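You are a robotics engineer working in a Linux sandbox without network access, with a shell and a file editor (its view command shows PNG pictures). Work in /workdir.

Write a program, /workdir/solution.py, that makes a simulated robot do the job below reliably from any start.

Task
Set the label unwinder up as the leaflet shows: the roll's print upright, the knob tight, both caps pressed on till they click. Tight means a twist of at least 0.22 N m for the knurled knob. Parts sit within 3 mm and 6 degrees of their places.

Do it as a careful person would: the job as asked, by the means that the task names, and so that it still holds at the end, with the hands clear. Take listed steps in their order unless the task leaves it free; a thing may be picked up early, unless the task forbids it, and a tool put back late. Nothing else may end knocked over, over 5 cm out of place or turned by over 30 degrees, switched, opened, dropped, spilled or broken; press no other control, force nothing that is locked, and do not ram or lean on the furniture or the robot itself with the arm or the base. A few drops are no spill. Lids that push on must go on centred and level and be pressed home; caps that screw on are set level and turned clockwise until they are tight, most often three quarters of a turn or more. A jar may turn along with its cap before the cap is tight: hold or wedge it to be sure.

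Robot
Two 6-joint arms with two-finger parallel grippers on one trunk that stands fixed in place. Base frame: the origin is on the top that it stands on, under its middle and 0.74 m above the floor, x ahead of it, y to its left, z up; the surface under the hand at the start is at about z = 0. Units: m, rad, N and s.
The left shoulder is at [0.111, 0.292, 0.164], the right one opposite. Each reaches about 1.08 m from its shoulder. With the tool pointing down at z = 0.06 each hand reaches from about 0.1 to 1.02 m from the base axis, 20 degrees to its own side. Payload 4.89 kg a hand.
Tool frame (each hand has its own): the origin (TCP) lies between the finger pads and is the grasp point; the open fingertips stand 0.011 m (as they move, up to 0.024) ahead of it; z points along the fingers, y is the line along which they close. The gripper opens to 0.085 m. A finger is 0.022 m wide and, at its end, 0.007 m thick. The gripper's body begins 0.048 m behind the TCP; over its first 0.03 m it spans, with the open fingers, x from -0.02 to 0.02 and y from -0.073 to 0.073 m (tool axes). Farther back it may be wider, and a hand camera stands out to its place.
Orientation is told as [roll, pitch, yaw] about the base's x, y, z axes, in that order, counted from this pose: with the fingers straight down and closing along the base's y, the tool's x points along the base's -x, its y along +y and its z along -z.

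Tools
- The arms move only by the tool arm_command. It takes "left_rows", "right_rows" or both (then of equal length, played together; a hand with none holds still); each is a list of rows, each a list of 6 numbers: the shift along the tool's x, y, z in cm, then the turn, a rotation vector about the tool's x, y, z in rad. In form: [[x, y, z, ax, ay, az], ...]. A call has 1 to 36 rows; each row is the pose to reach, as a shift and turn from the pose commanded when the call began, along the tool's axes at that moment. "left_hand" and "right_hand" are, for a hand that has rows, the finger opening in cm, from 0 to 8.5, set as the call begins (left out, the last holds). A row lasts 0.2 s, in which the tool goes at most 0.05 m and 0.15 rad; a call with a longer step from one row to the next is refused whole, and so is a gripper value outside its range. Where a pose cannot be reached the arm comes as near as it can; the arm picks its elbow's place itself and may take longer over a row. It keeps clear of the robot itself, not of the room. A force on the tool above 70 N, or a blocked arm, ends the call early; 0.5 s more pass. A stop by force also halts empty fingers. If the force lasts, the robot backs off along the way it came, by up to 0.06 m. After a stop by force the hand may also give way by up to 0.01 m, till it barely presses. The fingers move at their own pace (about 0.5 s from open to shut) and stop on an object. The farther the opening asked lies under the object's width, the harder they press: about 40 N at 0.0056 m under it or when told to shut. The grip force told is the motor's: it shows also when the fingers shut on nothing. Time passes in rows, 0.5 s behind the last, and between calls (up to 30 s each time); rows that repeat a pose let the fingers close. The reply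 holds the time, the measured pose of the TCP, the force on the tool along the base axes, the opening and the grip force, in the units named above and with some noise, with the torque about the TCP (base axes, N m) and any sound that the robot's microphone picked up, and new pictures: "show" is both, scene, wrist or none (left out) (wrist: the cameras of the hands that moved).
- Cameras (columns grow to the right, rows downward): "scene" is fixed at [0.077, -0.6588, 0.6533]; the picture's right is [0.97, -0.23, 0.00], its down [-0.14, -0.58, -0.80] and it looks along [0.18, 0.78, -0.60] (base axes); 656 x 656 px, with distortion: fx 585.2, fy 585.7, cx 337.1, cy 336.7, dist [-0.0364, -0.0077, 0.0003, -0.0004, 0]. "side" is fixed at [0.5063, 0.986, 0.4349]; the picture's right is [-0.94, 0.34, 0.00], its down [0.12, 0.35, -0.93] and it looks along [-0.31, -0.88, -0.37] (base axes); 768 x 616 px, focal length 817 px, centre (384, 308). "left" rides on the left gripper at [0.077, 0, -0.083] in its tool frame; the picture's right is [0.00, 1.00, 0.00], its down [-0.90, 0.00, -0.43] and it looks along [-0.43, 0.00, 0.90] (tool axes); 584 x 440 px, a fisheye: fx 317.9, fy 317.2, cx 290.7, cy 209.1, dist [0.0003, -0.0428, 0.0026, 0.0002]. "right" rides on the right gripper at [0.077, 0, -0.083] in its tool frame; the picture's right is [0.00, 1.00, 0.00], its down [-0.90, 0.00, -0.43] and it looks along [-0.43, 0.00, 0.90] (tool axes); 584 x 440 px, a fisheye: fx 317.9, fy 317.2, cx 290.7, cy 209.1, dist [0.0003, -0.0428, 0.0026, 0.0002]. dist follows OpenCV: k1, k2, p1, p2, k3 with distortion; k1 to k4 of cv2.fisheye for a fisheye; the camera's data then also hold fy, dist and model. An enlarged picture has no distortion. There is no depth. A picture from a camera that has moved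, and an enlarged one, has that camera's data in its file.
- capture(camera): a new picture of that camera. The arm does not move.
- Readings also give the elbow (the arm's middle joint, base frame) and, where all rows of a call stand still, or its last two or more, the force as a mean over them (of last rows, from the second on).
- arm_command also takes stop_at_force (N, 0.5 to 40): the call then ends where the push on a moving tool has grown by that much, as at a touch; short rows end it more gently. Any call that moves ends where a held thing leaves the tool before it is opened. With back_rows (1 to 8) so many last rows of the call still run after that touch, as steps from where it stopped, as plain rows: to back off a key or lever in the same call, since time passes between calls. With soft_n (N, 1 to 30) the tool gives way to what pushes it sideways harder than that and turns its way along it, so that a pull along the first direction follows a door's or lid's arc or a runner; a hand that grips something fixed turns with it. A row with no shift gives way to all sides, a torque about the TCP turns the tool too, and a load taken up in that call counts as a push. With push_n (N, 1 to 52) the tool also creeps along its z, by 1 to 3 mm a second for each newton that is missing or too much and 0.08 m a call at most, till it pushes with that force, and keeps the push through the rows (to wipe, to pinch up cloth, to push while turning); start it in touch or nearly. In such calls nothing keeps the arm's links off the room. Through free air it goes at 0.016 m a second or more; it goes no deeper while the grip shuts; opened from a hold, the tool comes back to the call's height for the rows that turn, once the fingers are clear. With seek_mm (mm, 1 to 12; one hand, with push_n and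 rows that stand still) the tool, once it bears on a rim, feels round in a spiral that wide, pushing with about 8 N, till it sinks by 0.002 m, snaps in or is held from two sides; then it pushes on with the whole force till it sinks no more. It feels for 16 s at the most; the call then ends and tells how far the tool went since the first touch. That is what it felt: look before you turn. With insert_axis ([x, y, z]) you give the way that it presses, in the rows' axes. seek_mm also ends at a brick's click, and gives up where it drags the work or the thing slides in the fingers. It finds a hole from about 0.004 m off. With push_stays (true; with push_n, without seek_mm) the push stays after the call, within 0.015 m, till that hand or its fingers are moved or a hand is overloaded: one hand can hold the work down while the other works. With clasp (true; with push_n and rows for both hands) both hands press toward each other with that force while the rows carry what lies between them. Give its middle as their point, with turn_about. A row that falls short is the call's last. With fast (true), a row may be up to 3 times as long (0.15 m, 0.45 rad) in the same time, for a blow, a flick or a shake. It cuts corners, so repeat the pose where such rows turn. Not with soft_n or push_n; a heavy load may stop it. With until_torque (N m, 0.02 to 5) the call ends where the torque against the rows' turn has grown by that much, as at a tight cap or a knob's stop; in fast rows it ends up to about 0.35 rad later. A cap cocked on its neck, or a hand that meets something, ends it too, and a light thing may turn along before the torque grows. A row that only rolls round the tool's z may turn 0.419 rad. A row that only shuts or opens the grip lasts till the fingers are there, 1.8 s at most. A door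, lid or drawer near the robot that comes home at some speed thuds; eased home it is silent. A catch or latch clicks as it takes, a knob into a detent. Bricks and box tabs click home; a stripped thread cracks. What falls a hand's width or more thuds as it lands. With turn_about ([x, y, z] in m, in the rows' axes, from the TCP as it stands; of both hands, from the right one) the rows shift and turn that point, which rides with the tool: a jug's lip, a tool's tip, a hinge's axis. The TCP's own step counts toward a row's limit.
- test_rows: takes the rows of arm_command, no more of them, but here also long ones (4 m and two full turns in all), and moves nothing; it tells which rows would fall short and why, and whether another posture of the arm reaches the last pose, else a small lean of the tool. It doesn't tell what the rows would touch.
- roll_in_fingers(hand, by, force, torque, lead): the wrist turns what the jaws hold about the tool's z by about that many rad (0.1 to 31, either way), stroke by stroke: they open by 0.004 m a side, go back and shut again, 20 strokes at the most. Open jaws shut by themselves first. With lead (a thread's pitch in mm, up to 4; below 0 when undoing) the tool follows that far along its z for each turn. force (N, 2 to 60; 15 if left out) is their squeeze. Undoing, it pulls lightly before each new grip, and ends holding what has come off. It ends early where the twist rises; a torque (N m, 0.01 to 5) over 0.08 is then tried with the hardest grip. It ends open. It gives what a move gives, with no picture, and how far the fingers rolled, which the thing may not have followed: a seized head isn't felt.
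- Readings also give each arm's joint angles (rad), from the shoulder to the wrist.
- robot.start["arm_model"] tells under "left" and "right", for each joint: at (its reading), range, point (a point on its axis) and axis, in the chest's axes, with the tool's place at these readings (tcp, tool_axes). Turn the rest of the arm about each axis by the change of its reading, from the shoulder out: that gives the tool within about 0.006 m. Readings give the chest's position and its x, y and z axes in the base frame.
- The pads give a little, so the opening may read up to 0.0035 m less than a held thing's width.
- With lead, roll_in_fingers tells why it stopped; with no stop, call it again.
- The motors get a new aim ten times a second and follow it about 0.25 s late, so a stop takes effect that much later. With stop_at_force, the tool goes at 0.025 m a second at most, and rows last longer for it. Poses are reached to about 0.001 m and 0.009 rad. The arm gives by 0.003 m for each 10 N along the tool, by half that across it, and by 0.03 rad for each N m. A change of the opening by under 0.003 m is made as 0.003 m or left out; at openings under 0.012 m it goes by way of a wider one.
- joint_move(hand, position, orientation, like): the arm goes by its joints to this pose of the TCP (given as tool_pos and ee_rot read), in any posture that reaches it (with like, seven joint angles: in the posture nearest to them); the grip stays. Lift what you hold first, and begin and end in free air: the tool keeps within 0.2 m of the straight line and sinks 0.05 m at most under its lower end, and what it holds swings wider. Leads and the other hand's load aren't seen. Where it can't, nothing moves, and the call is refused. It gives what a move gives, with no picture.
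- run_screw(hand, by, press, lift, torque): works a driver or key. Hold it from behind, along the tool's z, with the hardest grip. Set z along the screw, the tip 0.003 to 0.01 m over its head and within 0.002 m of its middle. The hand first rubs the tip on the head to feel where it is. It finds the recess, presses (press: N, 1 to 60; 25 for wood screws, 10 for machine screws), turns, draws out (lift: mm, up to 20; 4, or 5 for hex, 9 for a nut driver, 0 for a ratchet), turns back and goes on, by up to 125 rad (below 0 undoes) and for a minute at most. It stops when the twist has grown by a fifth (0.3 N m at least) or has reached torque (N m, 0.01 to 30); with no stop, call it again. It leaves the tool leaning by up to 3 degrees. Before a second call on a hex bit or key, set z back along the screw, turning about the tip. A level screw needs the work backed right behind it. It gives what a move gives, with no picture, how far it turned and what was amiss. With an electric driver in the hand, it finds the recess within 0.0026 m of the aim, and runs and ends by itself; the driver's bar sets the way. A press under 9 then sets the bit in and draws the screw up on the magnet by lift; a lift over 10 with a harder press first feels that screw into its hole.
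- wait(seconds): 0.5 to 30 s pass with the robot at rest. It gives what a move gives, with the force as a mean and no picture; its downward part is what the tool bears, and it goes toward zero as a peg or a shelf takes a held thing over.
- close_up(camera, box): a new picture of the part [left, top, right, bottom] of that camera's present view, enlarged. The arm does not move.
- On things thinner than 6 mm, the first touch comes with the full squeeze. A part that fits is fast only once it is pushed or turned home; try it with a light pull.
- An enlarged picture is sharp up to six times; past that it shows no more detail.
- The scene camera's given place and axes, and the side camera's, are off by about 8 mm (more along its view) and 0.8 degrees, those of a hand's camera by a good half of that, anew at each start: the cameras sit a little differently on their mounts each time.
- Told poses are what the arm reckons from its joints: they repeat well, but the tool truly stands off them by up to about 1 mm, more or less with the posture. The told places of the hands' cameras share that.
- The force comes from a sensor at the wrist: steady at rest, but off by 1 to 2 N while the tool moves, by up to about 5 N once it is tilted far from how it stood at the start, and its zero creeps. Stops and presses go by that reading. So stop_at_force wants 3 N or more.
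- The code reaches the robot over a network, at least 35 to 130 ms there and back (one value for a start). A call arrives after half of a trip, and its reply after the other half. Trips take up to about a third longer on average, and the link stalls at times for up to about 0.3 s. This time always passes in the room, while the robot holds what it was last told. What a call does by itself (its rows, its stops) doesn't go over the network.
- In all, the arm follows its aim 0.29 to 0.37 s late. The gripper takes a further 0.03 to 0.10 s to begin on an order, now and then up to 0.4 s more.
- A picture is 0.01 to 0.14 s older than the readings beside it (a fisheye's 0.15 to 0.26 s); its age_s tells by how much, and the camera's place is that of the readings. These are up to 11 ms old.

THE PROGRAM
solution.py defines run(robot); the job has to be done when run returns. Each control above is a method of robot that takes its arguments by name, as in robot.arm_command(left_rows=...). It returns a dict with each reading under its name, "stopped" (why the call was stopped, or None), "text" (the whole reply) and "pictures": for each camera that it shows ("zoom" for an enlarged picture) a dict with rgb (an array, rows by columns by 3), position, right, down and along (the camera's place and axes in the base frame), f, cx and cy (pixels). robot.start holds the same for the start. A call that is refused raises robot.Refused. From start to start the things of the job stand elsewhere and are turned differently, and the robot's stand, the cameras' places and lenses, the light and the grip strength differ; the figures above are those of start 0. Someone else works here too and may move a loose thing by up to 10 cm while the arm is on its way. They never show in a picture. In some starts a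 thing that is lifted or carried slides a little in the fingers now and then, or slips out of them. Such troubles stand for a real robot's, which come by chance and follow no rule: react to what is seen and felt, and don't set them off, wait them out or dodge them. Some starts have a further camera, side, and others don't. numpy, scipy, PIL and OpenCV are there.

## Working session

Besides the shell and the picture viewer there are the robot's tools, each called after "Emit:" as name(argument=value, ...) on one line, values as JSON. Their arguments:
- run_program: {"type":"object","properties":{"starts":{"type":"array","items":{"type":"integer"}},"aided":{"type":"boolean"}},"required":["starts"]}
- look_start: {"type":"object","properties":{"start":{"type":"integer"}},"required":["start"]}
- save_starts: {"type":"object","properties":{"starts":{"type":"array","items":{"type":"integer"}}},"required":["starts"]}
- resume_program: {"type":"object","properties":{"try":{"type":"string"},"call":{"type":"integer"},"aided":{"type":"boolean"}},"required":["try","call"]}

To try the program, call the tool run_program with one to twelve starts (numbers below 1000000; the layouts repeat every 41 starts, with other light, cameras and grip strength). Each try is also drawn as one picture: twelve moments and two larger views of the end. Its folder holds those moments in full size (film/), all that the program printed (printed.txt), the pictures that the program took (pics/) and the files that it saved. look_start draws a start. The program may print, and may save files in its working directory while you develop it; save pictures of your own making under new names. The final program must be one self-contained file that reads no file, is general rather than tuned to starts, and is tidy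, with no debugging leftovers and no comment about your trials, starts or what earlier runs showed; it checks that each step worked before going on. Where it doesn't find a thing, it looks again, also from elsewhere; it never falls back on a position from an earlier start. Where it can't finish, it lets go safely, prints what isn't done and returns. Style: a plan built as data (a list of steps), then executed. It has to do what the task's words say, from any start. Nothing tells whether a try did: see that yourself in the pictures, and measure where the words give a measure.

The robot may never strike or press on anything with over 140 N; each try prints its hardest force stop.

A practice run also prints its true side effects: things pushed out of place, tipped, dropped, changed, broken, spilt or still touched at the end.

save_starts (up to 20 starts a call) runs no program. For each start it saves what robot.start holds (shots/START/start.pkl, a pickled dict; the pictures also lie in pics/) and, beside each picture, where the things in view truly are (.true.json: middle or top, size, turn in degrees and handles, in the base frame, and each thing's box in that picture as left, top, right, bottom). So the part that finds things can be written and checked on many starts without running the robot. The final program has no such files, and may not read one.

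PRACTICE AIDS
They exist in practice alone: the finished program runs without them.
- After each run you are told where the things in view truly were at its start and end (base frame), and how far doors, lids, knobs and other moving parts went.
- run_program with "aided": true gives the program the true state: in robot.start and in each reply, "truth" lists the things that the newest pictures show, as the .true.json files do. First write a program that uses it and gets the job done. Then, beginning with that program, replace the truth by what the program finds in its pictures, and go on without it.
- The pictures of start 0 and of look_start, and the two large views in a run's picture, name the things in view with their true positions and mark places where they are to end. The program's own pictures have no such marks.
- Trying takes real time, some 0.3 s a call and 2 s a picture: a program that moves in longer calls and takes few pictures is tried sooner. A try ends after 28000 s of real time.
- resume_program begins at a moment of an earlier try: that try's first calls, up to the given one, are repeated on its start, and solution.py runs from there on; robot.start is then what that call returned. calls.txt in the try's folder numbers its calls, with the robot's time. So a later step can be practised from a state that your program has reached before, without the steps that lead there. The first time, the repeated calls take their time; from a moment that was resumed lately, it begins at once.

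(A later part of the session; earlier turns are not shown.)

```bash
cd /workdir/dev; cat src/14_things.py src/16_find.py src/20_kin.py
```

```text
# ---------------------------------------------------------------- the things

# The base plate's frame: x runs from the spindle's end to the slot's end.
SPINDLE, WHITE_PIN, BLUE_PIN, SLOT = (-0.065, 0.0), (0.06, -0.035), (0.03, 0.04), (0.112, 0.0)
PLATE_TOP, COLLAR_TOP, SLOT_TOP, PIN_TOP, SPINDLE_TOP = 0.01, 0.016, 0.026, 0.074, 0.094
PLATE = Shape(
    rings=[(*SPINDLE, 0.0138, COLLAR_TOP, 40), (*SPINDLE, 0.003, SPINDLE_TOP, 16),
           *[(*pin, 0.0078, COLLAR_TOP, 24) for pin in (WHITE_PIN, BLUE_PIN)],
           *[(*pin, 0.0019, PIN_TOP, 10) for pin in (WHITE_PIN, BLUE_PIN)]],
    rods=[(*SPINDLE, 0.006, COLLAR_TOP, 0.082), *[(*pin, 0.004, COLLAR_TOP, 0.065) for pin in (WHITE_PIN, BLUE_PIN)]],
    boxes=[(0, 0.1348, 0.0698, 0, PLATE_TOP - 0.0005), (SLOT[0], 0.0092, 0.0371, PLATE_TOP, SLOT_TOP)])

LEAFLET_WIDTH, LEAFLET_HEIGHT, LEAFLET_LEAN = 0.42, 0.265, 0.49


def on_leaflet(left, up):
    return np.array([up * np.sin(LEAFLET_LEAN), left, up * np.cos(LEAFLET_LEAN)])


# The leaflet is known by its sheet's edges and its dark plan view with the red knob in it.
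LEAFLET_KNOB = on_leaflet(-0.068, 0.048)
LEAFLET = Shape(lines=[(on_leaflet(*start), on_leaflet(*end), count) for start, end, count in [
    ((-0.167, 0.0125), (-0.0335, 0.0125), 20), ((-0.167, 0.0813), (-0.0335, 0.0813), 20),
    ((-0.167, 0.0125), (-0.167, 0.0813), 14), ((-0.0335, 0.0125), (-0.0335, 0.0813), 14),
    ((-0.21, 0), (0.21, 0), 20), ((-0.21, 0), (-0.21, 0.12), 6), ((0.21, 0), (0.21, 0.12), 6)]])


@dataclass(eq=False)
class Kind:
    """A kind of part: how it looks, how big it is and where the fingers take it."""
    shape: Shape
    radius: float
    height: float
    width: float            # between the fingers
    tips: float             # the fingertips' height over its foot
    level: float            # the height of the face by which it is recognised
    rims: np.ndarray        # that face's edges
    patches: list           # colours and where on that level they lie
    round: bool = True
    foot: float = 0.0       # how high over the table it stands while loose

    @property
    def balls(self):
        """Balls [x, y, z, radius] that fill it out."""
        spread = heading(np.arange(8) * np.pi / 4) if self.round else heading([0, np.pi])
        return [(*(self.radius - 0.008) * way[:2], z, 0.008) for way in spread for z in (0.008, self.height - 0.008)]

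    @property
    def body(self):
        """Upright cylinders [x, y, radius, top] that enclose it."""
        if not self.round:
            return ([(x, 0, 0.005, self.height) for x in np.linspace(-0.027, 0.027, 8)]
                    + [(x, 0, 0.025, 0.01) for x in (-0.018, 0, 0.018)])
        return [(0, 0, self.width / 2, self.height), (0, 0, self.radius, 0.003)]


def rings_at(*radii):
    return np.vstack([ring(radius, 0, 32) for radius in radii])


def turned_part(rings, rods):
    return Shape([(0, 0, radius, z, 40) for radius, z in rings], [(0, 0, *entry) for entry in rods])


def roller(colour):
    shape = turned_part([(0.013, 0.0492), (0.0058, 0.05), (0.00455, 0.0488), (0.013, 0.0006)], [(0.013, 0, 0.048)])
    return Kind(shape, 0.013, 0.05, 0.026, 0.02, 0.049, rings_at(0.013, 0.0048),
                [(colour, rings_at(0.009)), ("hole", rings_at(0.0015))])


HUB = Kind(turned_part([(0.05, 0.0027), (0.0105, 0.05), (0.0066, 0.0496)], [(0.0125, 0.003, 0.048)]),
           0.05, 0.05, 0.025, 0.022, 0.003, rings_at(0.05), [("orange", rings_at(0.03, 0.043))])
ROLL = Kind(turned_part([(0.029, 0.046), (0.015, 0.046), (0.013, 0.0456)], [(0.029, 0, 0.045)]),
            0.029, 0.046, 0.058, 0.02, 0.046, rings_at(0.029, 0.0145),
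            [("white", rings_at(0.019, 0.025)), ("hole", rings_at(0.005, 0.01))])
COVER = Kind(turned_part([(0.05, 0.0027), (0.0157, 0.0175), (0.0066, 0.0175)], [(0.016, 0.003, 0.017)]),
             0.05, 0.018, 0.032, 0.0055, 0.003, rings_at(0.05), [("black", rings_at(0.03, 0.043))])
KNOB = Kind(turned_part([(0.0164, 0.017), (0.0052, 0.017), (0.0042, 0.016), (0.0164, 0.0005)], [(0.016, 0, 0.015)]),
            0.017, 0.017, 0.033, 0.003, 0.017, rings_at(0.0165), [("red", rings_at(0.009, 0.013))])
CAP = Kind(turned_part([(0.008, 0.016), (0.01, 0.014), (0.01, 0.0002)], [(0.01, 0, 0.0135)]),
           0.01, 0.016, 0.02, 0.003, 0.014, rings_at(0.01), [("green", rings_at(0.003, 0.007))])
WHITE_ROLLER, BLUE_ROLLER = roller("white"), roller("blue")
PEEL_CORNERS = [(-0.028, 0), (0.028, 0), (0.03, 0.002), (0.03, 0.058), (0.028, 0.06), (-0.028, 0.06),
                (-0.03, 0.058), (-0.03, 0.002)]
PEEL_PLATE = Kind(Shape(sheets=[(0.0015, PEEL_CORNERS)]), 0.03, 0.06, 0.003, 0.032, 0.06,
                  np.vstack([line([-0.03, y, 0], [0.03, y, 0], 24) for y in (-0.0017, 0.0017)]),
                  [("orange", line([-0.028, 0, 0], [0.028, 0, 0], 24))], round=False, foot=0.006)


# ---------------------------------------------------------------- finding things

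HUES = {"orange": (41, 14, 0.35), "red": (0, 16, 0.3), "green": (143, 22, 0.28), "blue": (221, 14, 0.38)}


def table_tone(view):
    """The middling colour of the picture's upper half, which is mostly bare table."""
    return np.median(view.rgb[:len(view.rgb) // 2].reshape(-1, 3), axis=0)


def coloured(rgb, tone, name):
    """Which pixels have that colour, given the table's tone in the picture."""
    hue, saturation, value = np.moveaxis(cv2.cvtColor((rgb / tone).astype(np.float32), cv2.COLOR_RGB2HSV), -1, 0)
    if name in HUES:
        middle, spread, least = HUES[name]
        return (np.abs((hue - middle + 180) % 360 - 180) < spread) & (saturation > least) & (value > 0.2)
    if name == "white":
        return (saturation < 0.22) & (value > 0.7)
    if name == "black":
        return (saturation < 0.33) & (value < 0.9)
    brightest = cv2.dilate(value, np.ones((13, 13), np.uint8))
    return (value < 0.8 * brightest) | (value < 0.5)


class Flat:
    """A picture laid onto the level plane at height z, round the place under its camera."""

    def __init__(self, view, z, step):
        reach = 1.15 * (view.position[2] - z)
        low = np.maximum(view.position[:2] - reach, [-0.09, -2])
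        high = np.minimum(view.position[:2] + reach, [0.72, 2])
        self.grid = np.stack([*np.meshgrid(*[np.arange(a, b, step) for a, b in zip(low, high)], indexing="ij")], -1)
        pixels = view.project(np.dstack([self.grid, np.full(self.grid.shape[:2], z)]))
        self.step, self.tone = step, table_tone(view)
        self.seen = view.shows(pixels) & (norm(self.grid - view.position[:2]) < reach)
        self.rgb = view.sample(pixels)
        roots = cv2.GaussianBlur(np.sqrt(self.rgb + 8), (0, 0), 0.6)
        along_x, along_y = np.gradient(roots, axis=(0, 1))
        strength = ((along_x ** 2 + along_y ** 2).sum(-1) + 0.03) / np.maximum(self.seen, 1e-9)
        self.edges = [((along_x ** 2 - along_y ** 2).sum(-1) / strength).astype(np.float32),
                      (2 * (along_x * along_y).sum(-1) / strength).astype(np.float32)]

    def gather(self, image, points, weights=1.0):
        """The weighted mean of the image over a pattern of points, wherever the pattern is put."""
        half = int(np.abs(points[:, :2]).max() / self.step) + 1
        kernel = np.zeros((2 * half + 1, 2 * half + 1), np.float32)
        np.add.at(kernel, tuple((np.round(points[:, :2] / self.step).astype(int) + half).T), weights / len(points))
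        return cv2.filter2D(image, -1, kernel, borderType=cv2.BORDER_CONSTANT)

    def matches(self, rims, patches, yaws, least):
        """Places (score, x, y, yaw) where both the rims and the coloured patches show."""
        masks = [(coloured(self.rgb, self.tone, name) & self.seen).astype(np.float32) for name, _ in patches]
        scores = []
        for yaw in yaws:
            turn = turn_z(yaw).T
            doubled = 2 * (np.arctan2(rims[:, 4], rims[:, 3]) + yaw)
            score = -sum(self.gather(image, rims[:, :3] @ turn, part(doubled))
                         for image, part in zip(self.edges, (np.cos, np.sin)))
            for mask, (_, points) in zip(masks, patches):
                score *= self.gather(mask, points[:, :3] @ turn) ** 2
            scores.append(score)
        best, which = np.max(scores, 0), np.argmax(scores, 0)
        peaks = np.argwhere((best > least) & (best == maximum_filter(best, int(0.03 / self.step))))
        return sorted(((best[i, j], *self.grid[i, j], yaws[which[i, j]]) for i, j in peaks), reverse=True)[:8]


def find_plate(views):
    """The base plate's rough placing, or None."""
    corners = np.array([[-0.135, -0.07, 0], [0.135, -0.07, 0], [0.135, 0.07, 0], [-0.135, 0.07, 0]])
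    rims = np.vstack([line(a, b, 40) for a, b in zip(corners, np.roll(corners, -1, 0))])
    best = (0.35, None)
    for view in views:
        flat = Flat(view, PLATE_TOP, 0.004)
        for _, x, y, yaw in flat.matches(rims, [("black", 0.85 * rims)], np.arange(0, np.pi, 0.05), 0.3)[:2]:
            for half_turn in (0, np.pi):
                place, _, met = fit(PLATE, [view], placing(x, y, 0, wrap(yaw + half_turn)),
                                    [0.01, 0.01, 0.005, 0, 0, 0.05], [0.006, 0.004, 0.003, 0.002])
                best = max(best, (met, place * [1, 1, 0, 0, 0, 1]), key=lambda entry: entry[0])
    return best[1]


def find_leaflet(views):
    """The placing of the middle of the leaflet's foot edge, or None."""
    best = (0.6, None)
    for view in views:
        red = coloured(view.rgb, table_tone(view), "red").astype(np.uint8)
        _, _, sizes, middles = cv2.connectedComponentsWithStats(red)
        for pixel in middles[(sizes[:, 4] > 30) & (sizes[:, 4] < 2000)]:
            ray = view.rays(pixel)
            knob = view.position + ray * (LEAFLET_KNOB[2] - view.position[2]) / min(ray[2], -0.01)
            if not 0.35 < knob[0] < 0.75 or ray[2] > -0.6:
                continue
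            for yaw in np.arange(-0.4, 0.41, 0.1):
                start = placing(*(knob - turn_z(yaw) @ LEAFLET_KNOB)[:2], 0, yaw)
                place, _, met = fit(LEAFLET, [view], start, [0.01, 0.01, 0.006, 0, 0, 0.1], [0.008, 0.005, 0.003])
                best = max(best, (met, place * [1, 1, 0, 0, 0, 1]), key=lambda entry: entry[0])
    return best[1]


def sightings(view, kind):
    """Places (score, x, y, yaw) where the picture seems to show such a part standing."""
    step = 0.0015 if view.position[2] > 0.3 else 0.001
    yaws = [0.0] if kind.round else np.arange(0, np.pi, 0.08)
    return Flat(view, kind.foot + kind.level, step).matches(kind.rims, kind.patches, yaws, 0.15)


# ---------------------------------------------------------------- the arms' shape
# A pose is [x, y, z, yaw, lean]: the closing line stays level, and the fingers
# lean about it, toward the hand camera's side when lean is positive.

UPPER_ARM, FOREARM, WRIST_SIDE, WRIST_LINK, TOOL_LENGTH = 0.425, 0.392, 0.134, 0.1, 0.242
ELBOW_RANGE, ROLL_LIMIT = (0.2, 2.84), 2.95
CAMERA_PLACE = np.array([0.077, 0.0, -0.083])
FULL_OPEN = 0.085


def hand_axes(pose):
    """The base's axes turned by the pose's lean and yaw."""
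    pose = np.asarray(pose, float)
    ahead, side = heading(pose[..., 3]), heading(pose[..., 3] + np.pi / 2)
    cos, sin = np.cos(pose[..., 4:5]), np.sin(pose[..., 4:5])
    return np.stack([cos * ahead - sin * UP, side, cos * UP + sin * ahead], -1)


def tool_axes(pose):
    return hand_axes(pose) * [-1, 1, -1]


def shifted(pose, shift):
    return pose + [*shift, 0, 0]


def backed_off(pose, distance):
    """The pose drawn back along its fingers."""
    return shifted(pose, distance * hand_axes(pose)[:, 2])


def fingertip(opening):
    """How far the fingertips stand ahead of the TCP."""
    return 0.024 - 0.06 * (1 - np.sqrt(1 - ((opening / 2 - 0.0045) / 0.06) ** 2))


def rod(start, end, radius, count):
    """A row of balls [x, y, z, radius] from start to end."""
    share = np.linspace(0, 1, count)[:, None]
    start, end = np.asarray(start, float)[..., None, :], np.asarray(end, float)[..., None, :]
    centres = start + share * (end - start)
    return np.concatenate([centres, np.full(centres.shape[:-1] + (1,), radius)], -1)


def hand_balls(opening):
    """The gripper and its camera as balls in the tool frame."""
    half, tip = opening / 2, fingertip(opening)
    finger = np.array([[0, half + 0.003, tip - 0.011, 0.011], [0, half + 0.009, tip - 0.028, 0.014],
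                       [0, half + 0.014, tip - 0.046, 0.018], [0, 0.35 * half + 0.036, -0.066, 0.023]])
    body = [[0, 0, -0.087, 0.039], [0, 0, -0.12, 0.042], [0, 0, -0.155, 0.042],
            [-0.05, 0, -0.102, 0.026], [0.055, 0, -0.11, 0.016], [0.084, 0, -0.098, 0.026]]
    return np.vstack([finger, finger * [1, -1, 1, 1], body])


def hand_solids(opening):
    """The corners of the solids of the gripper that its own camera sees, in the tool frame."""
    half, tip = max(opening / 2, 0.0035), fingertip(opening)
    pad = list(itertools.product((-0.012, 0.012), (half - 0.0005, half + 0.009), (tip - 0.04, tip + 0.001)))
    link = [*itertools.product((-0.02, 0.02), (half + 0.003, half + 0.024), (tip - 0.036,)),
            *itertools.product((-0.02, 0.02), (0.7 * half + 0.003, 0.35 * half + 0.058), (-0.06,))]
    palm = list(itertools.product((-0.02, 0.02), (-0.04, 0.04), (-0.07, -0.054)))
    return [np.array(solid) * [1, side, 1] for solid in (pad, link, palm) for side in (-1, 1)]


def place_balls(balls, poses):
    """Balls given in the tool frame, in the base frame at each pose."""
    centres = poses[:, None, :3] + np.einsum("nij,kj->nki", tool_axes(poses), balls[:, :3])
    return np.concatenate([centres, np.broadcast_to(balls[:, 3:], centres.shape[:2] + (1,))], -1)


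def ball_gap(first, second):
    """The least gap between two sets of balls, for each pose."""
    apart = norm(first[..., :, None, :3] - second[..., None, :, :3])
    return (apart - first[..., :, None, 3] - second[..., None, :, 3]).min((-1, -2))


TRUNK = np.vstack([rod([0, 0, 0.02], [0, 0, 0.06], 0.042, 3),
                   rod([-0.08, -0.012, 0.092], [0.056, -0.012, 0.092], 0.02, 8),
                   rod([-0.08, 0.012, 0.092], [0.056, 0.012, 0.092], 0.02, 8),
                   rod([0, 0, 0.1], [-0.17, 0, 0.8], 0.028, 20),
                   rod([-0.15, 0, 0.8], [0, 0, 0.8], 0.12, 3)])


def arm_shape(shoulder, poses):
    """Elbow-up posture at each pose: (reached, balls near the shoulder, balls near the wrist)."""
    side = -np.sign(shoulder[1])
    axes = tool_axes(poses)
    along = axes[..., 2]
    wrist = poses[:, :3] - TOOL_LENGTH * along
    to_wrist = wrist - shoulder
    out_squared = norm(to_wrist[:, :2]) ** 2 - WRIST_SIDE ** 2
    out = np.sqrt(np.maximum(out_squared, 1e-6))
    swing = np.arctan2(to_wrist[:, 1], to_wrist[:, 0]) - side * np.arctan2(WRIST_SIDE, out)
    ahead, across = heading(swing), side * heading(swing + np.pi / 2)
    link = unit(side * np.cross(along, across))
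    forearm_end = wrist - WRIST_LINK * link - WRIST_SIDE * across
    reach, rise = ((forearm_end - shoulder) * ahead).sum(1), forearm_end[:, 2] - shoulder[2]
    cos_bend = (reach ** 2 + rise ** 2 - UPPER_ARM ** 2 - FOREARM ** 2) / (2 * UPPER_ARM * FOREARM)
    bend = np.arccos(np.clip(cos_bend, -1, 1))
    lift = np.arctan2(reach, rise) - np.arctan2(FOREARM * np.sin(bend), UPPER_ARM + FOREARM * np.cos(bend))
    elbow = shoulder + UPPER_ARM * (np.sin(lift)[:, None] * ahead + np.cos(lift)[:, None] * UP)
    roll = np.arctan2((axes[..., 1] * link).sum(1), -(axes[..., 0] * link).sum(1))
    roll += 2 * np.pi * np.round((swing - poses[:, 3] - roll) / (2 * np.pi))
    reached = ((out_squared > 0.003) & (bend > ELBOW_RANGE[0]) & (bend < ELBOW_RANGE[1])
               & (np.abs(roll) < ROLL_LIMIT) & (np.abs(swing) < 2.93) & (lift > -1.5))
    column = shoulder + 0 * ahead
    near = np.concatenate([
        rod(column * [1, 1, 0], column * [1, 1, 0.1], 0.078, 2),
        rod(column * [1, 1, 0.4], column + 0.01 * UP, 0.064, 4),
        rod(column + 0.05 * across, column + 0.155 * across, 0.064, 4),
        rod(column + 0.138 * across, elbow + 0.138 * across, 0.055, 11),
        rod(elbow + 0.155 * across, elbow + 0.01 * across, 0.064, 4)], 1)
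    far = np.concatenate([
        rod(elbow + 0.007 * across, forearm_end + 0.007 * across, 0.047, 11),
        rod(forearm_end - 0.02 * across, forearm_end + 0.09 * across, 0.046, 4),
        rod(wrist - 0.125 * link, wrist - 0.04 * link, 0.046, 3),
        rod(wrist - 0.025 * along, wrist + 0.06 * along, 0.046, 3)], 1)
    return reached, near, far
```

```bash
cd /workdir/dev; cat src/30_arm.py src/40_scene.py
```

```text
# ---------------------------------------------------------------- moving

TRAVEL_FLOOR = 0.08         # hand and load travel this far above the table, over any loose part
OWN_MARGIN = 0.018          # the robot keeps an arm this far from its own links
BENCH_HALF_WIDTH = 0.52     # the job's parts lie within this of the base plate, in y
NO_LOAD = np.zeros((0, 4))


class Room:
    """What the arms have to keep clear of."""

    def __init__(self):
        self.posts = {}         # name -> upright cylinders [x, y, radius, height]
        self.leaflet = None     # the placing of the middle of its foot edge

    def add(self, name, place, body):
        """Notes a thing by the cylinders [x, y, radius, top] of its body."""
        self.posts.setdefault(name, []).extend([*placed(place, [x, y, 0])[:2], radius, place[2] + top]
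                                               for x, y, radius, top in body)

    def mark(self, name, place, body):
        """Notes a thing anew; with no place it is gone."""
        self.posts[name] = []
        if place is not None:
            self.add(name, place, body)

    def leaflet_gap(self, points):
        if self.leaflet is None:
            return np.minimum(np.maximum(0.42 - points[..., 0], points[..., 2] - LEAFLET_HEIGHT), 0.9)
        local = (points - self.leaflet[:3]) @ placing_axes(self.leaflet)
        face = local @ [-np.cos(LEAFLET_LEAN), 0, np.sin(LEAFLET_LEAN)]
        front = np.maximum(face, np.maximum(local[..., 2] - LEAFLET_HEIGHT, -local[..., 0]))
        side = np.abs(local[..., 1]) - LEAFLET_WIDTH / 2 - 0.01
        return np.where((front > 0) & (side > 0), np.hypot(front, side), np.maximum(front, side))

    def gap(self, balls, ignore=()):
        """The least gap between the balls and the room, for each pose."""
        centres = balls[..., :3]
        gap = np.minimum(self.leaflet_gap(centres), 0.74 - centres[..., 0])
        posts = [post for name, rows in self.posts.items() if name not in ignore for post in rows]
        if posts:
            posts = np.array(posts)
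            beside = norm(centres[..., None, :2] - posts[:, :2]) - posts[:, 2]
            above = centres[..., None, 2] - posts[:, 3]
            gap = np.minimum(gap, np.where((beside > 0) & (above > 0), np.hypot(beside, above),
                                           np.maximum(beside, above)).min(-1))
        return (gap - balls[..., 3]).min(-1)


def straight(start, end, count=12):
    return np.linspace(start, end, count)


class Rig:
    """The robot, its newest readings and the room round it."""

    def __init__(self, robot):
        self.robot, self.reply, self.room = robot, robot.start, Room()
        self.sounds = []
        self.left, self.right = Arm(self, "left"), Arm(self, "right")
        self.left.other, self.right.other = self.right, self.left

    def call(self, tool, **arguments):
        try:
            reply = getattr(self.robot, tool)(**arguments)
        except self.robot.Refused as refusal:
            raise Trouble(f"{tool} was refused: {refusal}") from refusal
        if "left_tool_pos" in reply:
            self.reply = reply
        self.sounds += str(reply.get("heard", "")).replace(",", " ").split()
        return reply


class Arm:
    """One arm with its gripper and camera."""

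    def __init__(self, rig, name):
        start = rig.robot.start
        self.rig, self.name, self.other = rig, name, None
        self.shoulder = np.add(start["arm_model"][name]["point"][0], start["chest position"])
        self.side = -np.sign(self.shoulder[1])
        self.lens = {key: value for key, value in start["pictures"][name].items() if key != "rgb"}
        self.picture_size = np.array(start["pictures"][name]["rgb"].shape[1::-1])
        self.lens_axes = self.axes.T @ View(self.lens).axes
        self.mount, self.plate = np.zeros(6), None      # the base plate as this arm reckons it
        self.hold = None
        self.rest = np.array([*(self.shoulder + 0.27 * heading(-2.15 * self.side))[:2], 0.68, -2.0 * self.side, 0])

    def read(self, key):
        return np.array(self.rig.reply[f"{self.name}_{key}"], float)

    @property
    def axes(self):
        return Rotation.from_euler("xyz", self.read("ee_rot")).as_matrix() * [-1, 1, -1]

    @property
    def pose(self):
        axes, joints = self.axes, self.read("joint angles")
        yaw = np.arctan2(-axes[0, 1], axes[1, 1])
        by_joints = self.side * (joints[0] - joints[6])
        lean = np.arctan2(-axes[:, 2] @ heading(yaw), -axes[2, 2])
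        return np.array([*self.read("tool_pos"), by_joints + wrap(yaw - by_joints), lean])

    @property
    def opening(self):
        return float(self.read("width"))

    @property
    def load(self):
        return self.hold.balls if self.hold else NO_LOAD

    def bearing(self, point):
        return np.arctan2(point[1] - self.shoulder[1], point[0] - self.shoulder[0])

    def pose_at(self, point, yaw, lean=0.0):
        """The pose with that yaw which the wrist can turn to."""
        middle = self.bearing(point) - 0.35 * self.side
        return np.array([*point, middle + wrap(yaw - middle), lean])

    def vantage(self, point, yaw):
        """A free pose with that yaw, at the point or near it; None if there is none."""
        outward = heading(self.bearing(point))
        poses = np.array([self.pose_at(point + shift * outward, yaw)
                          for shift in (0, 0.03, -0.03, 0.06, -0.06, -0.09, -0.12)])
        free = self.clearance(poses, load=self.load, alone=True) > 0.012
        return poses[free.argmax()] if free.any() else None

    def balls(self, pose):
        _, near, far = arm_shape(self.shoulder, pose[None])
        return np.vstack([near[0], far[0], place_balls(hand_balls(FULL_OPEN), pose[None])[0]])

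    def clearance(self, poses, opening=FULL_OPEN, load=NO_LOAD, ignore=(), floor=None, alone=False):
        """The least gap to the robot itself and to the room at each pose; -1 where out of reach."""
        poses = np.atleast_2d(poses)
        reached, near, far = arm_shape(self.shoulder, poses)
        hand = place_balls(np.vstack([hand_balls(opening), load]), poses)
        moving = np.concatenate([near[:, 6:], far, hand], 1)
        others = np.vstack([TRUNK, self.other.balls(self.other.rest if alone else self.other.pose)])
        gaps = [ball_gap(moving, others), ball_gap(np.concatenate([far[:, 9:], hand], 1), near) - OWN_MARGIN,
                self.rig.room.gap(moving, ignore)]
        if floor is not None:
            gaps.append((hand[..., 2] - hand[..., 3]).min(1) - floor + 0.02)
        return np.where(reached, np.min(gaps, 0), -1.0)

    def arc(self, start, end):
        """Poses from start to end, swinging round the arm's own column."""
        ends = np.array([start, end])
        offset = ends[:, :2] - self.shoulder[:2]
        ends[:, 0], ends[:, 1] = np.arctan2(offset[:, 1], offset[:, 0]), norm(offset)
        poses = straight(*ends, 4 + int(40 * norm(end[:3] - start[:3]) + 8 * norm(end[3:] - start[3:])))
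        poses[:, :2] = self.shoulder[:2] + poses[:, 1:2] * heading(poses[:, 0])[:, :2]
        return poses

    def routes(self, goal, floor):
        """Clear paths to the goal, the plain ones first."""
        start, opening = self.pose, self.opening

        def gaps(poses):
            return self.clearance(poses, opening, self.load, floor=floor)

        wanted = min(0.012, gaps([start, goal]).min() - 0.002)
        rng = np.random.default_rng(0)
        for trial in range(250):
            spread = min(trial / 40, 1.5) * np.array([0.12, 0.12, 0.12, 0.6, 0.1])
            shares = [[], [0.5], [0.0, 1.0], [0.3, 0.7]][1 + trial % 3 if trial else 0]
            stops = [start + share * (goal - start) + rng.normal(size=5) * spread for share in shares]
            for stop in stops:
                stop[2] = max(stop[2], start[2], goal[2])
            stops = [start, *stops, goal]
            if gaps(stops).min() >= wanted:
                path = np.vstack([self.arc(a, b) for a, b in zip(stops, stops[1:])])
                if gaps(path).min() >= wanted:
                    yield path

    def rows(self, poses):
        here, axes = self.read("tool_pos"), self.axes
        turns = Rotation.from_matrix(axes.T @ tool_axes(poses)).as_rotvec()
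        for before, turn in zip(turns, turns[1:]):
            if norm(turn - before) > np.pi:         # past half a turn
                turn -= 2 * np.pi * unit(turn)
        return np.hstack([(poses[:, :3] - here) @ axes * 100, turns]).tolist()

    def reaches(self, path, onward=()):
        """Asks the robot whether it can follow the path and go on to further poses."""
        picks = np.linspace(0, len(path) - 1, min(len(path), 33)).round().astype(int)
        reply = self.rig.call("test_rows", **{f"{self.name}_rows": self.rows(np.array([*path[picks], *onward]))})
        return "fall short" not in reply["text"]

    def command(self, poses, opening=None, **options):
        if opening is not None:
            options[f"{self.name}_hand"] = 100 * float(np.clip(opening, 0, FULL_OPEN))
        return self.rig.call("arm_command", **{f"{self.name}_rows": self.rows(np.array(poses))}, **options)

    def follow(self, path, step=0.035):
        """Moves along the path through free air, gently at both ends."""
        moves = np.diff(path, axis=0)
        effort = np.r_[0, np.cumsum(np.maximum(norm(moves[:, :3]) / step, norm(moves[:, 3:]) / 0.12) + 1e-9)]
        count = int(effort[-1]) + 3
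        speed = np.minimum(1, np.minimum(np.arange(count) + 0.7, count - 0.3 - np.arange(count)) / 2)
        marks = np.cumsum(speed) / speed.sum() * effort[-1]
        poses = np.array([np.interp(marks, effort, column) for column in path.T]).T
        for part in np.array_split(poses, 1 + len(poses) // 25):
            stopped = self.command([*part, part[-1]])["stopped"]
            if stopped:
                raise Trouble(f"the {self.name} arm was stopped on its way: {stopped}")
        if norm(self.pose[:3] - path[-1, :3]) > 0.015:
            raise Trouble(f"the {self.name} arm fell short of its pose")

    def probe(self, goal, force):
        """Moves slowly and straight to the goal; tells whether it met that force on the way."""
        count = min(int(norm(goal[:3] - self.pose[:3]) / 0.005) + 1, 35)
        return bool(self.command([*straight(self.pose, goal, count + 1)[1:], goal], stop_at_force=force)["stopped"])

    def move(self, goal):
        self.follow(straight(self.pose, goal), step=0.025)

    def travel(self, goal, floor, onward=()):
        if self.clearance(goal, self.opening, self.load)[0] > -0.005:
            for path in itertools.islice(self.routes(goal, floor), 5):
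                if self.reaches(path, onward):
                    self.follow(path)
                    return
        raise NoWay(f"the {self.name} arm finds no clear way")

    def go(self, goal, floor=TRAVEL_FLOOR, onward=()):
        """Travels to the goal by a clear route, if the poses onward from it are in reach too."""
        self.other.retire()
        self.travel(goal, floor, onward)

    @property
    def resting(self):
        return norm(self.pose[:3] - self.rest[:3]) < 0.03

    def retire(self):
        """Folds the arm up beside its column, where it is in nobody's way."""
        if self.resting:
            return
        bearing = -self.side * max(-self.side * self.bearing(self.pose), -0.3)
        self.travel(self.pose_at([*(self.shoulder + 0.32 * heading(bearing))[:2], 0.5], bearing), TRAVEL_FLOOR)
        self.travel(self.rest, 0.4)

    def grip(self, opening):
        self.command([self.pose] * 2, opening)

    def viewpoint(self, pose):
        """The camera as it would stand at that pose."""
        axes = tool_axes(pose)
        right, down, along = (axes @ self.lens_axes).T
        return View({**self.lens, "position": pose[:3] + axes @ CAMERA_PLACE, "right": right, "down": down,
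                     "along": along}, self.mount)

    def view_of(self, picture):
        view = View(picture, self.mount)
        for corners in hand_solids(self.opening):
            view.blot(self.read("tool_pos") + corners @ self.axes.T)
        return view

    def snap(self):
        return self.view_of(self.rig.call("capture", camera=self.name)["pictures"][self.name])

    def look(self, shape, place, margin):
        """An enlarged picture of the part of the view that holds the shape, with that margin (m)."""
        camera = self.viewpoint(self.pose)
        eye = (camera.position - place[:3]) @ placing_axes(place)
        pixels = camera.project(placed(place, shape.edges(eye)[:, :3]))
        margin *= self.lens["f"] / norm(place[:3] - camera.position)
        low = np.clip(pixels.min(0) - margin, 0, self.picture_size - 30)
        high = np.clip(pixels.max(0) + margin, low + 30, self.picture_size)
        reply = self.rig.call("close_up", camera=self.name, box=[int(v) for v in (*low, *high)])
        return self.view_of(reply["pictures"]["zoom"])


# ---------------------------------------------------------------- knowing where things are

SURVEY_HEIGHT = 0.39
SURVEY = {"right": [(0.33, -0.2, 0, 0), (0.4, -0.18, 0, 0.42), (0.4, 0.05, 0, 0.42), (0.33, 0.05, 0, 0),
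                    (0.33, 0.28, 0, 0), (0.25, 0.22, 1.3, 0.1)],
          "left": [(0.33, 0.2, 0, 0), (0.36, 0.47, 0, 0), (0.42, 0.45, 0, 0.42), (0.4, 0.7, 0, 0.42),
                   (0.33, 0.72, 0, 0)]}       # x, y, yaw and lean of poses that between them show the table


@dataclass(eq=False)
class Part:
    name: str
    kind: Kind
    place: np.ndarray = None    # where it stands loose; None while it is held, fitted or not found
    loose: bool = True


class Scene:
    """The base plate and the parts, as last seen."""

    def __init__(self, rig, parts):
        self.rig, self.room, self.parts = rig, rig.room, parts
        self.plate = None

    def overview(self):
        """Pictures of the whole table, each with the arm that took it."""
        pictures = []
        for arm in sorted((self.rig.right, self.rig.left), key=lambda arm: arm.resting):
            for x, y, yaw, lean in SURVEY[arm.name]:
                try:
                    arm.go(np.array([x, y, SURVEY_HEIGHT, yaw, lean]), floor=SURVEY_HEIGHT - 0.1)
                except NoWay:
                    continue
                pictures.append((arm, arm.snap()))
        return pictures

    def survey(self):
        """Finds the leaflet, the base plate and the parts, and calibrates both cameras."""
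        pictures = self.overview()
        views = [view for _, view in pictures]
        self.room.leaflet, self.plate = find_leaflet(views), find_plate(views)
        if self.plate is None:
            raise Trouble("the base plate is not to be seen")
        self.mark_plate()
        for arm in (self.rig.left, self.rig.right):
            self.calibrate(arm)
        self.mark_plate()
        self.update([view.remount(arm.mount) for arm, view in pictures])

    def mark_plate(self):
        slab = [(x, y, 0.032, PLATE_TOP) for x in np.linspace(-0.11, 0.11, 6) for y in (-0.045, 0, 0.045)]
        self.room.mark("base plate", self.plate, slab)
        self.room.mark(SPINDLE, self.plate, [(*SPINDLE, 0.007, SPINDLE_TOP)])
        self.room.mark(SLOT, self.plate, [(SLOT[0], y, 0.013, SLOT_TOP) for y in (-0.028, -0.01, 0.01, 0.028)])
        for pin in (WHITE_PIN, BLUE_PIN):
            self.room.mark(pin, self.plate, [(*pin, 0.005, PIN_TOP)])

    def calibrate(self, arm):
        """Looks at the base plate from several sides, to fit it and the camera's mount together."""
        views = []
        for along, height, turn in ((-0.09, 0.17, -2.1), (0.09, 0.16, -0.7), (-0.07, 0.22, 0.7), (0.09, 0.17, 2.1)):
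            point = placed(self.plate, [along, 0, height])
            pose = arm.vantage(point, arm.bearing(point) - 0.35 * arm.side + turn)
            if pose is not None:
                arm.go(pose)
                views.append(arm.look(PLATE, self.plate, 0.005))
        plate, mount = self.plate, arm.mount
        for shape, reaches in ((Shape(boxes=PLATE.boxes[:1]), [0.03, 0.02, 0.012, 0.008, 0.005, 0.003]),
                               (PLATE, [0.003, 0.002, 0.001, 0.0007, 0.0005])):
            plate, mount, met = fit(shape, views, plate, [0.02, 0.02, 0, 0, 0, 0.03], reaches,
                                    mount, [0.006, 0.006, 0.008, 0.01, 0.01, 0.01])
        print("CAL", arm.name, len(views), plate[[0,1,5]], mount, round(met,2))  #DBG
        if met < 0.4:
            raise Trouble(f"the {arm.name} camera does not show the base plate clearly")
        arm.mount, arm.plate, self.plate = mount, plate, plate

    def put(self, part, place):
        part.place = place
        self.room.mark(part.name, place, part.kind.body)

    def taken(self, point, kind):
        """Whether that point of the table is off the bench or covered by something other than such a part."""
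        on_plate = np.abs((point - self.plate[:2]) @ placing_axes(self.plate)[:2, :2]) < [0.135, 0.07]
        columns = [(arm.shoulder[:2], 0.08) for arm in (self.rig.left, self.rig.right)] + [((0, 0), 0.04)]
        larger = [(part.place[:2], part.kind.radius) for part in self.parts
                  if part.place is not None and part.kind.radius > kind.radius and part.kind.round]
        return (on_plate.all() or abs(point[1] - self.plate[1]) > BENCH_HALF_WIDTH
                or self.room.leaflet_gap(np.array([*point, 0.02])) < 0
                or any(norm(point - middle) < radius + 0.005 for middle, radius in columns + larger))

    def candidates(self, views, kind):
        """Placings where the views show such a part, the likeliest first."""
        groups = []
        for score, x, y, yaw in sorted((entry for view in views for entry in sightings(view, kind)), reverse=True):
            group = next((group for group in groups if norm(group[0][:2] - [x, y]) < 0.018), None)
            if group:
                group[1].append(score)
            elif score > 0.5 and not self.taken(np.array([x, y]), kind):
                groups.append((placing(x, y, kind.foot, yaw), [score]))
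        return [place for place, scores in sorted(groups, key=lambda group: -sum(group[1][:3]))]

    def update(self, views):
        """Moves the loose parts to where the views show them; gives the parts that were seen."""
        seen, loose = [], [part for part in self.parts if part.loose]
        for kind in sorted({part.kind: None for part in loose}, key=lambda kind: (not kind.round, -kind.radius)):
            parts = [part for part in loose if part.kind is kind]
            places = self.candidates(views, kind)[:len(parts)]
            pairs = [(1.0 if part.place is None else norm(place[:2] - part.place[:2]), index, part)
                     for index, place in enumerate(places) for part in parts]
            used = set()
            for _, index, part in sorted(pairs, key=lambda pair: pair[0]):
                if index not in used and part not in seen:
                    used.add(index)
                    seen.append(part)
                    self.put(part, places[index])
        return seen

    def search(self, part):
        """Looks over the whole table for a part that has gone."""
        if part not in self.update([view for _, view in self.overview()]):
            raise Trouble(f"the {part.name} is not to be seen")
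```

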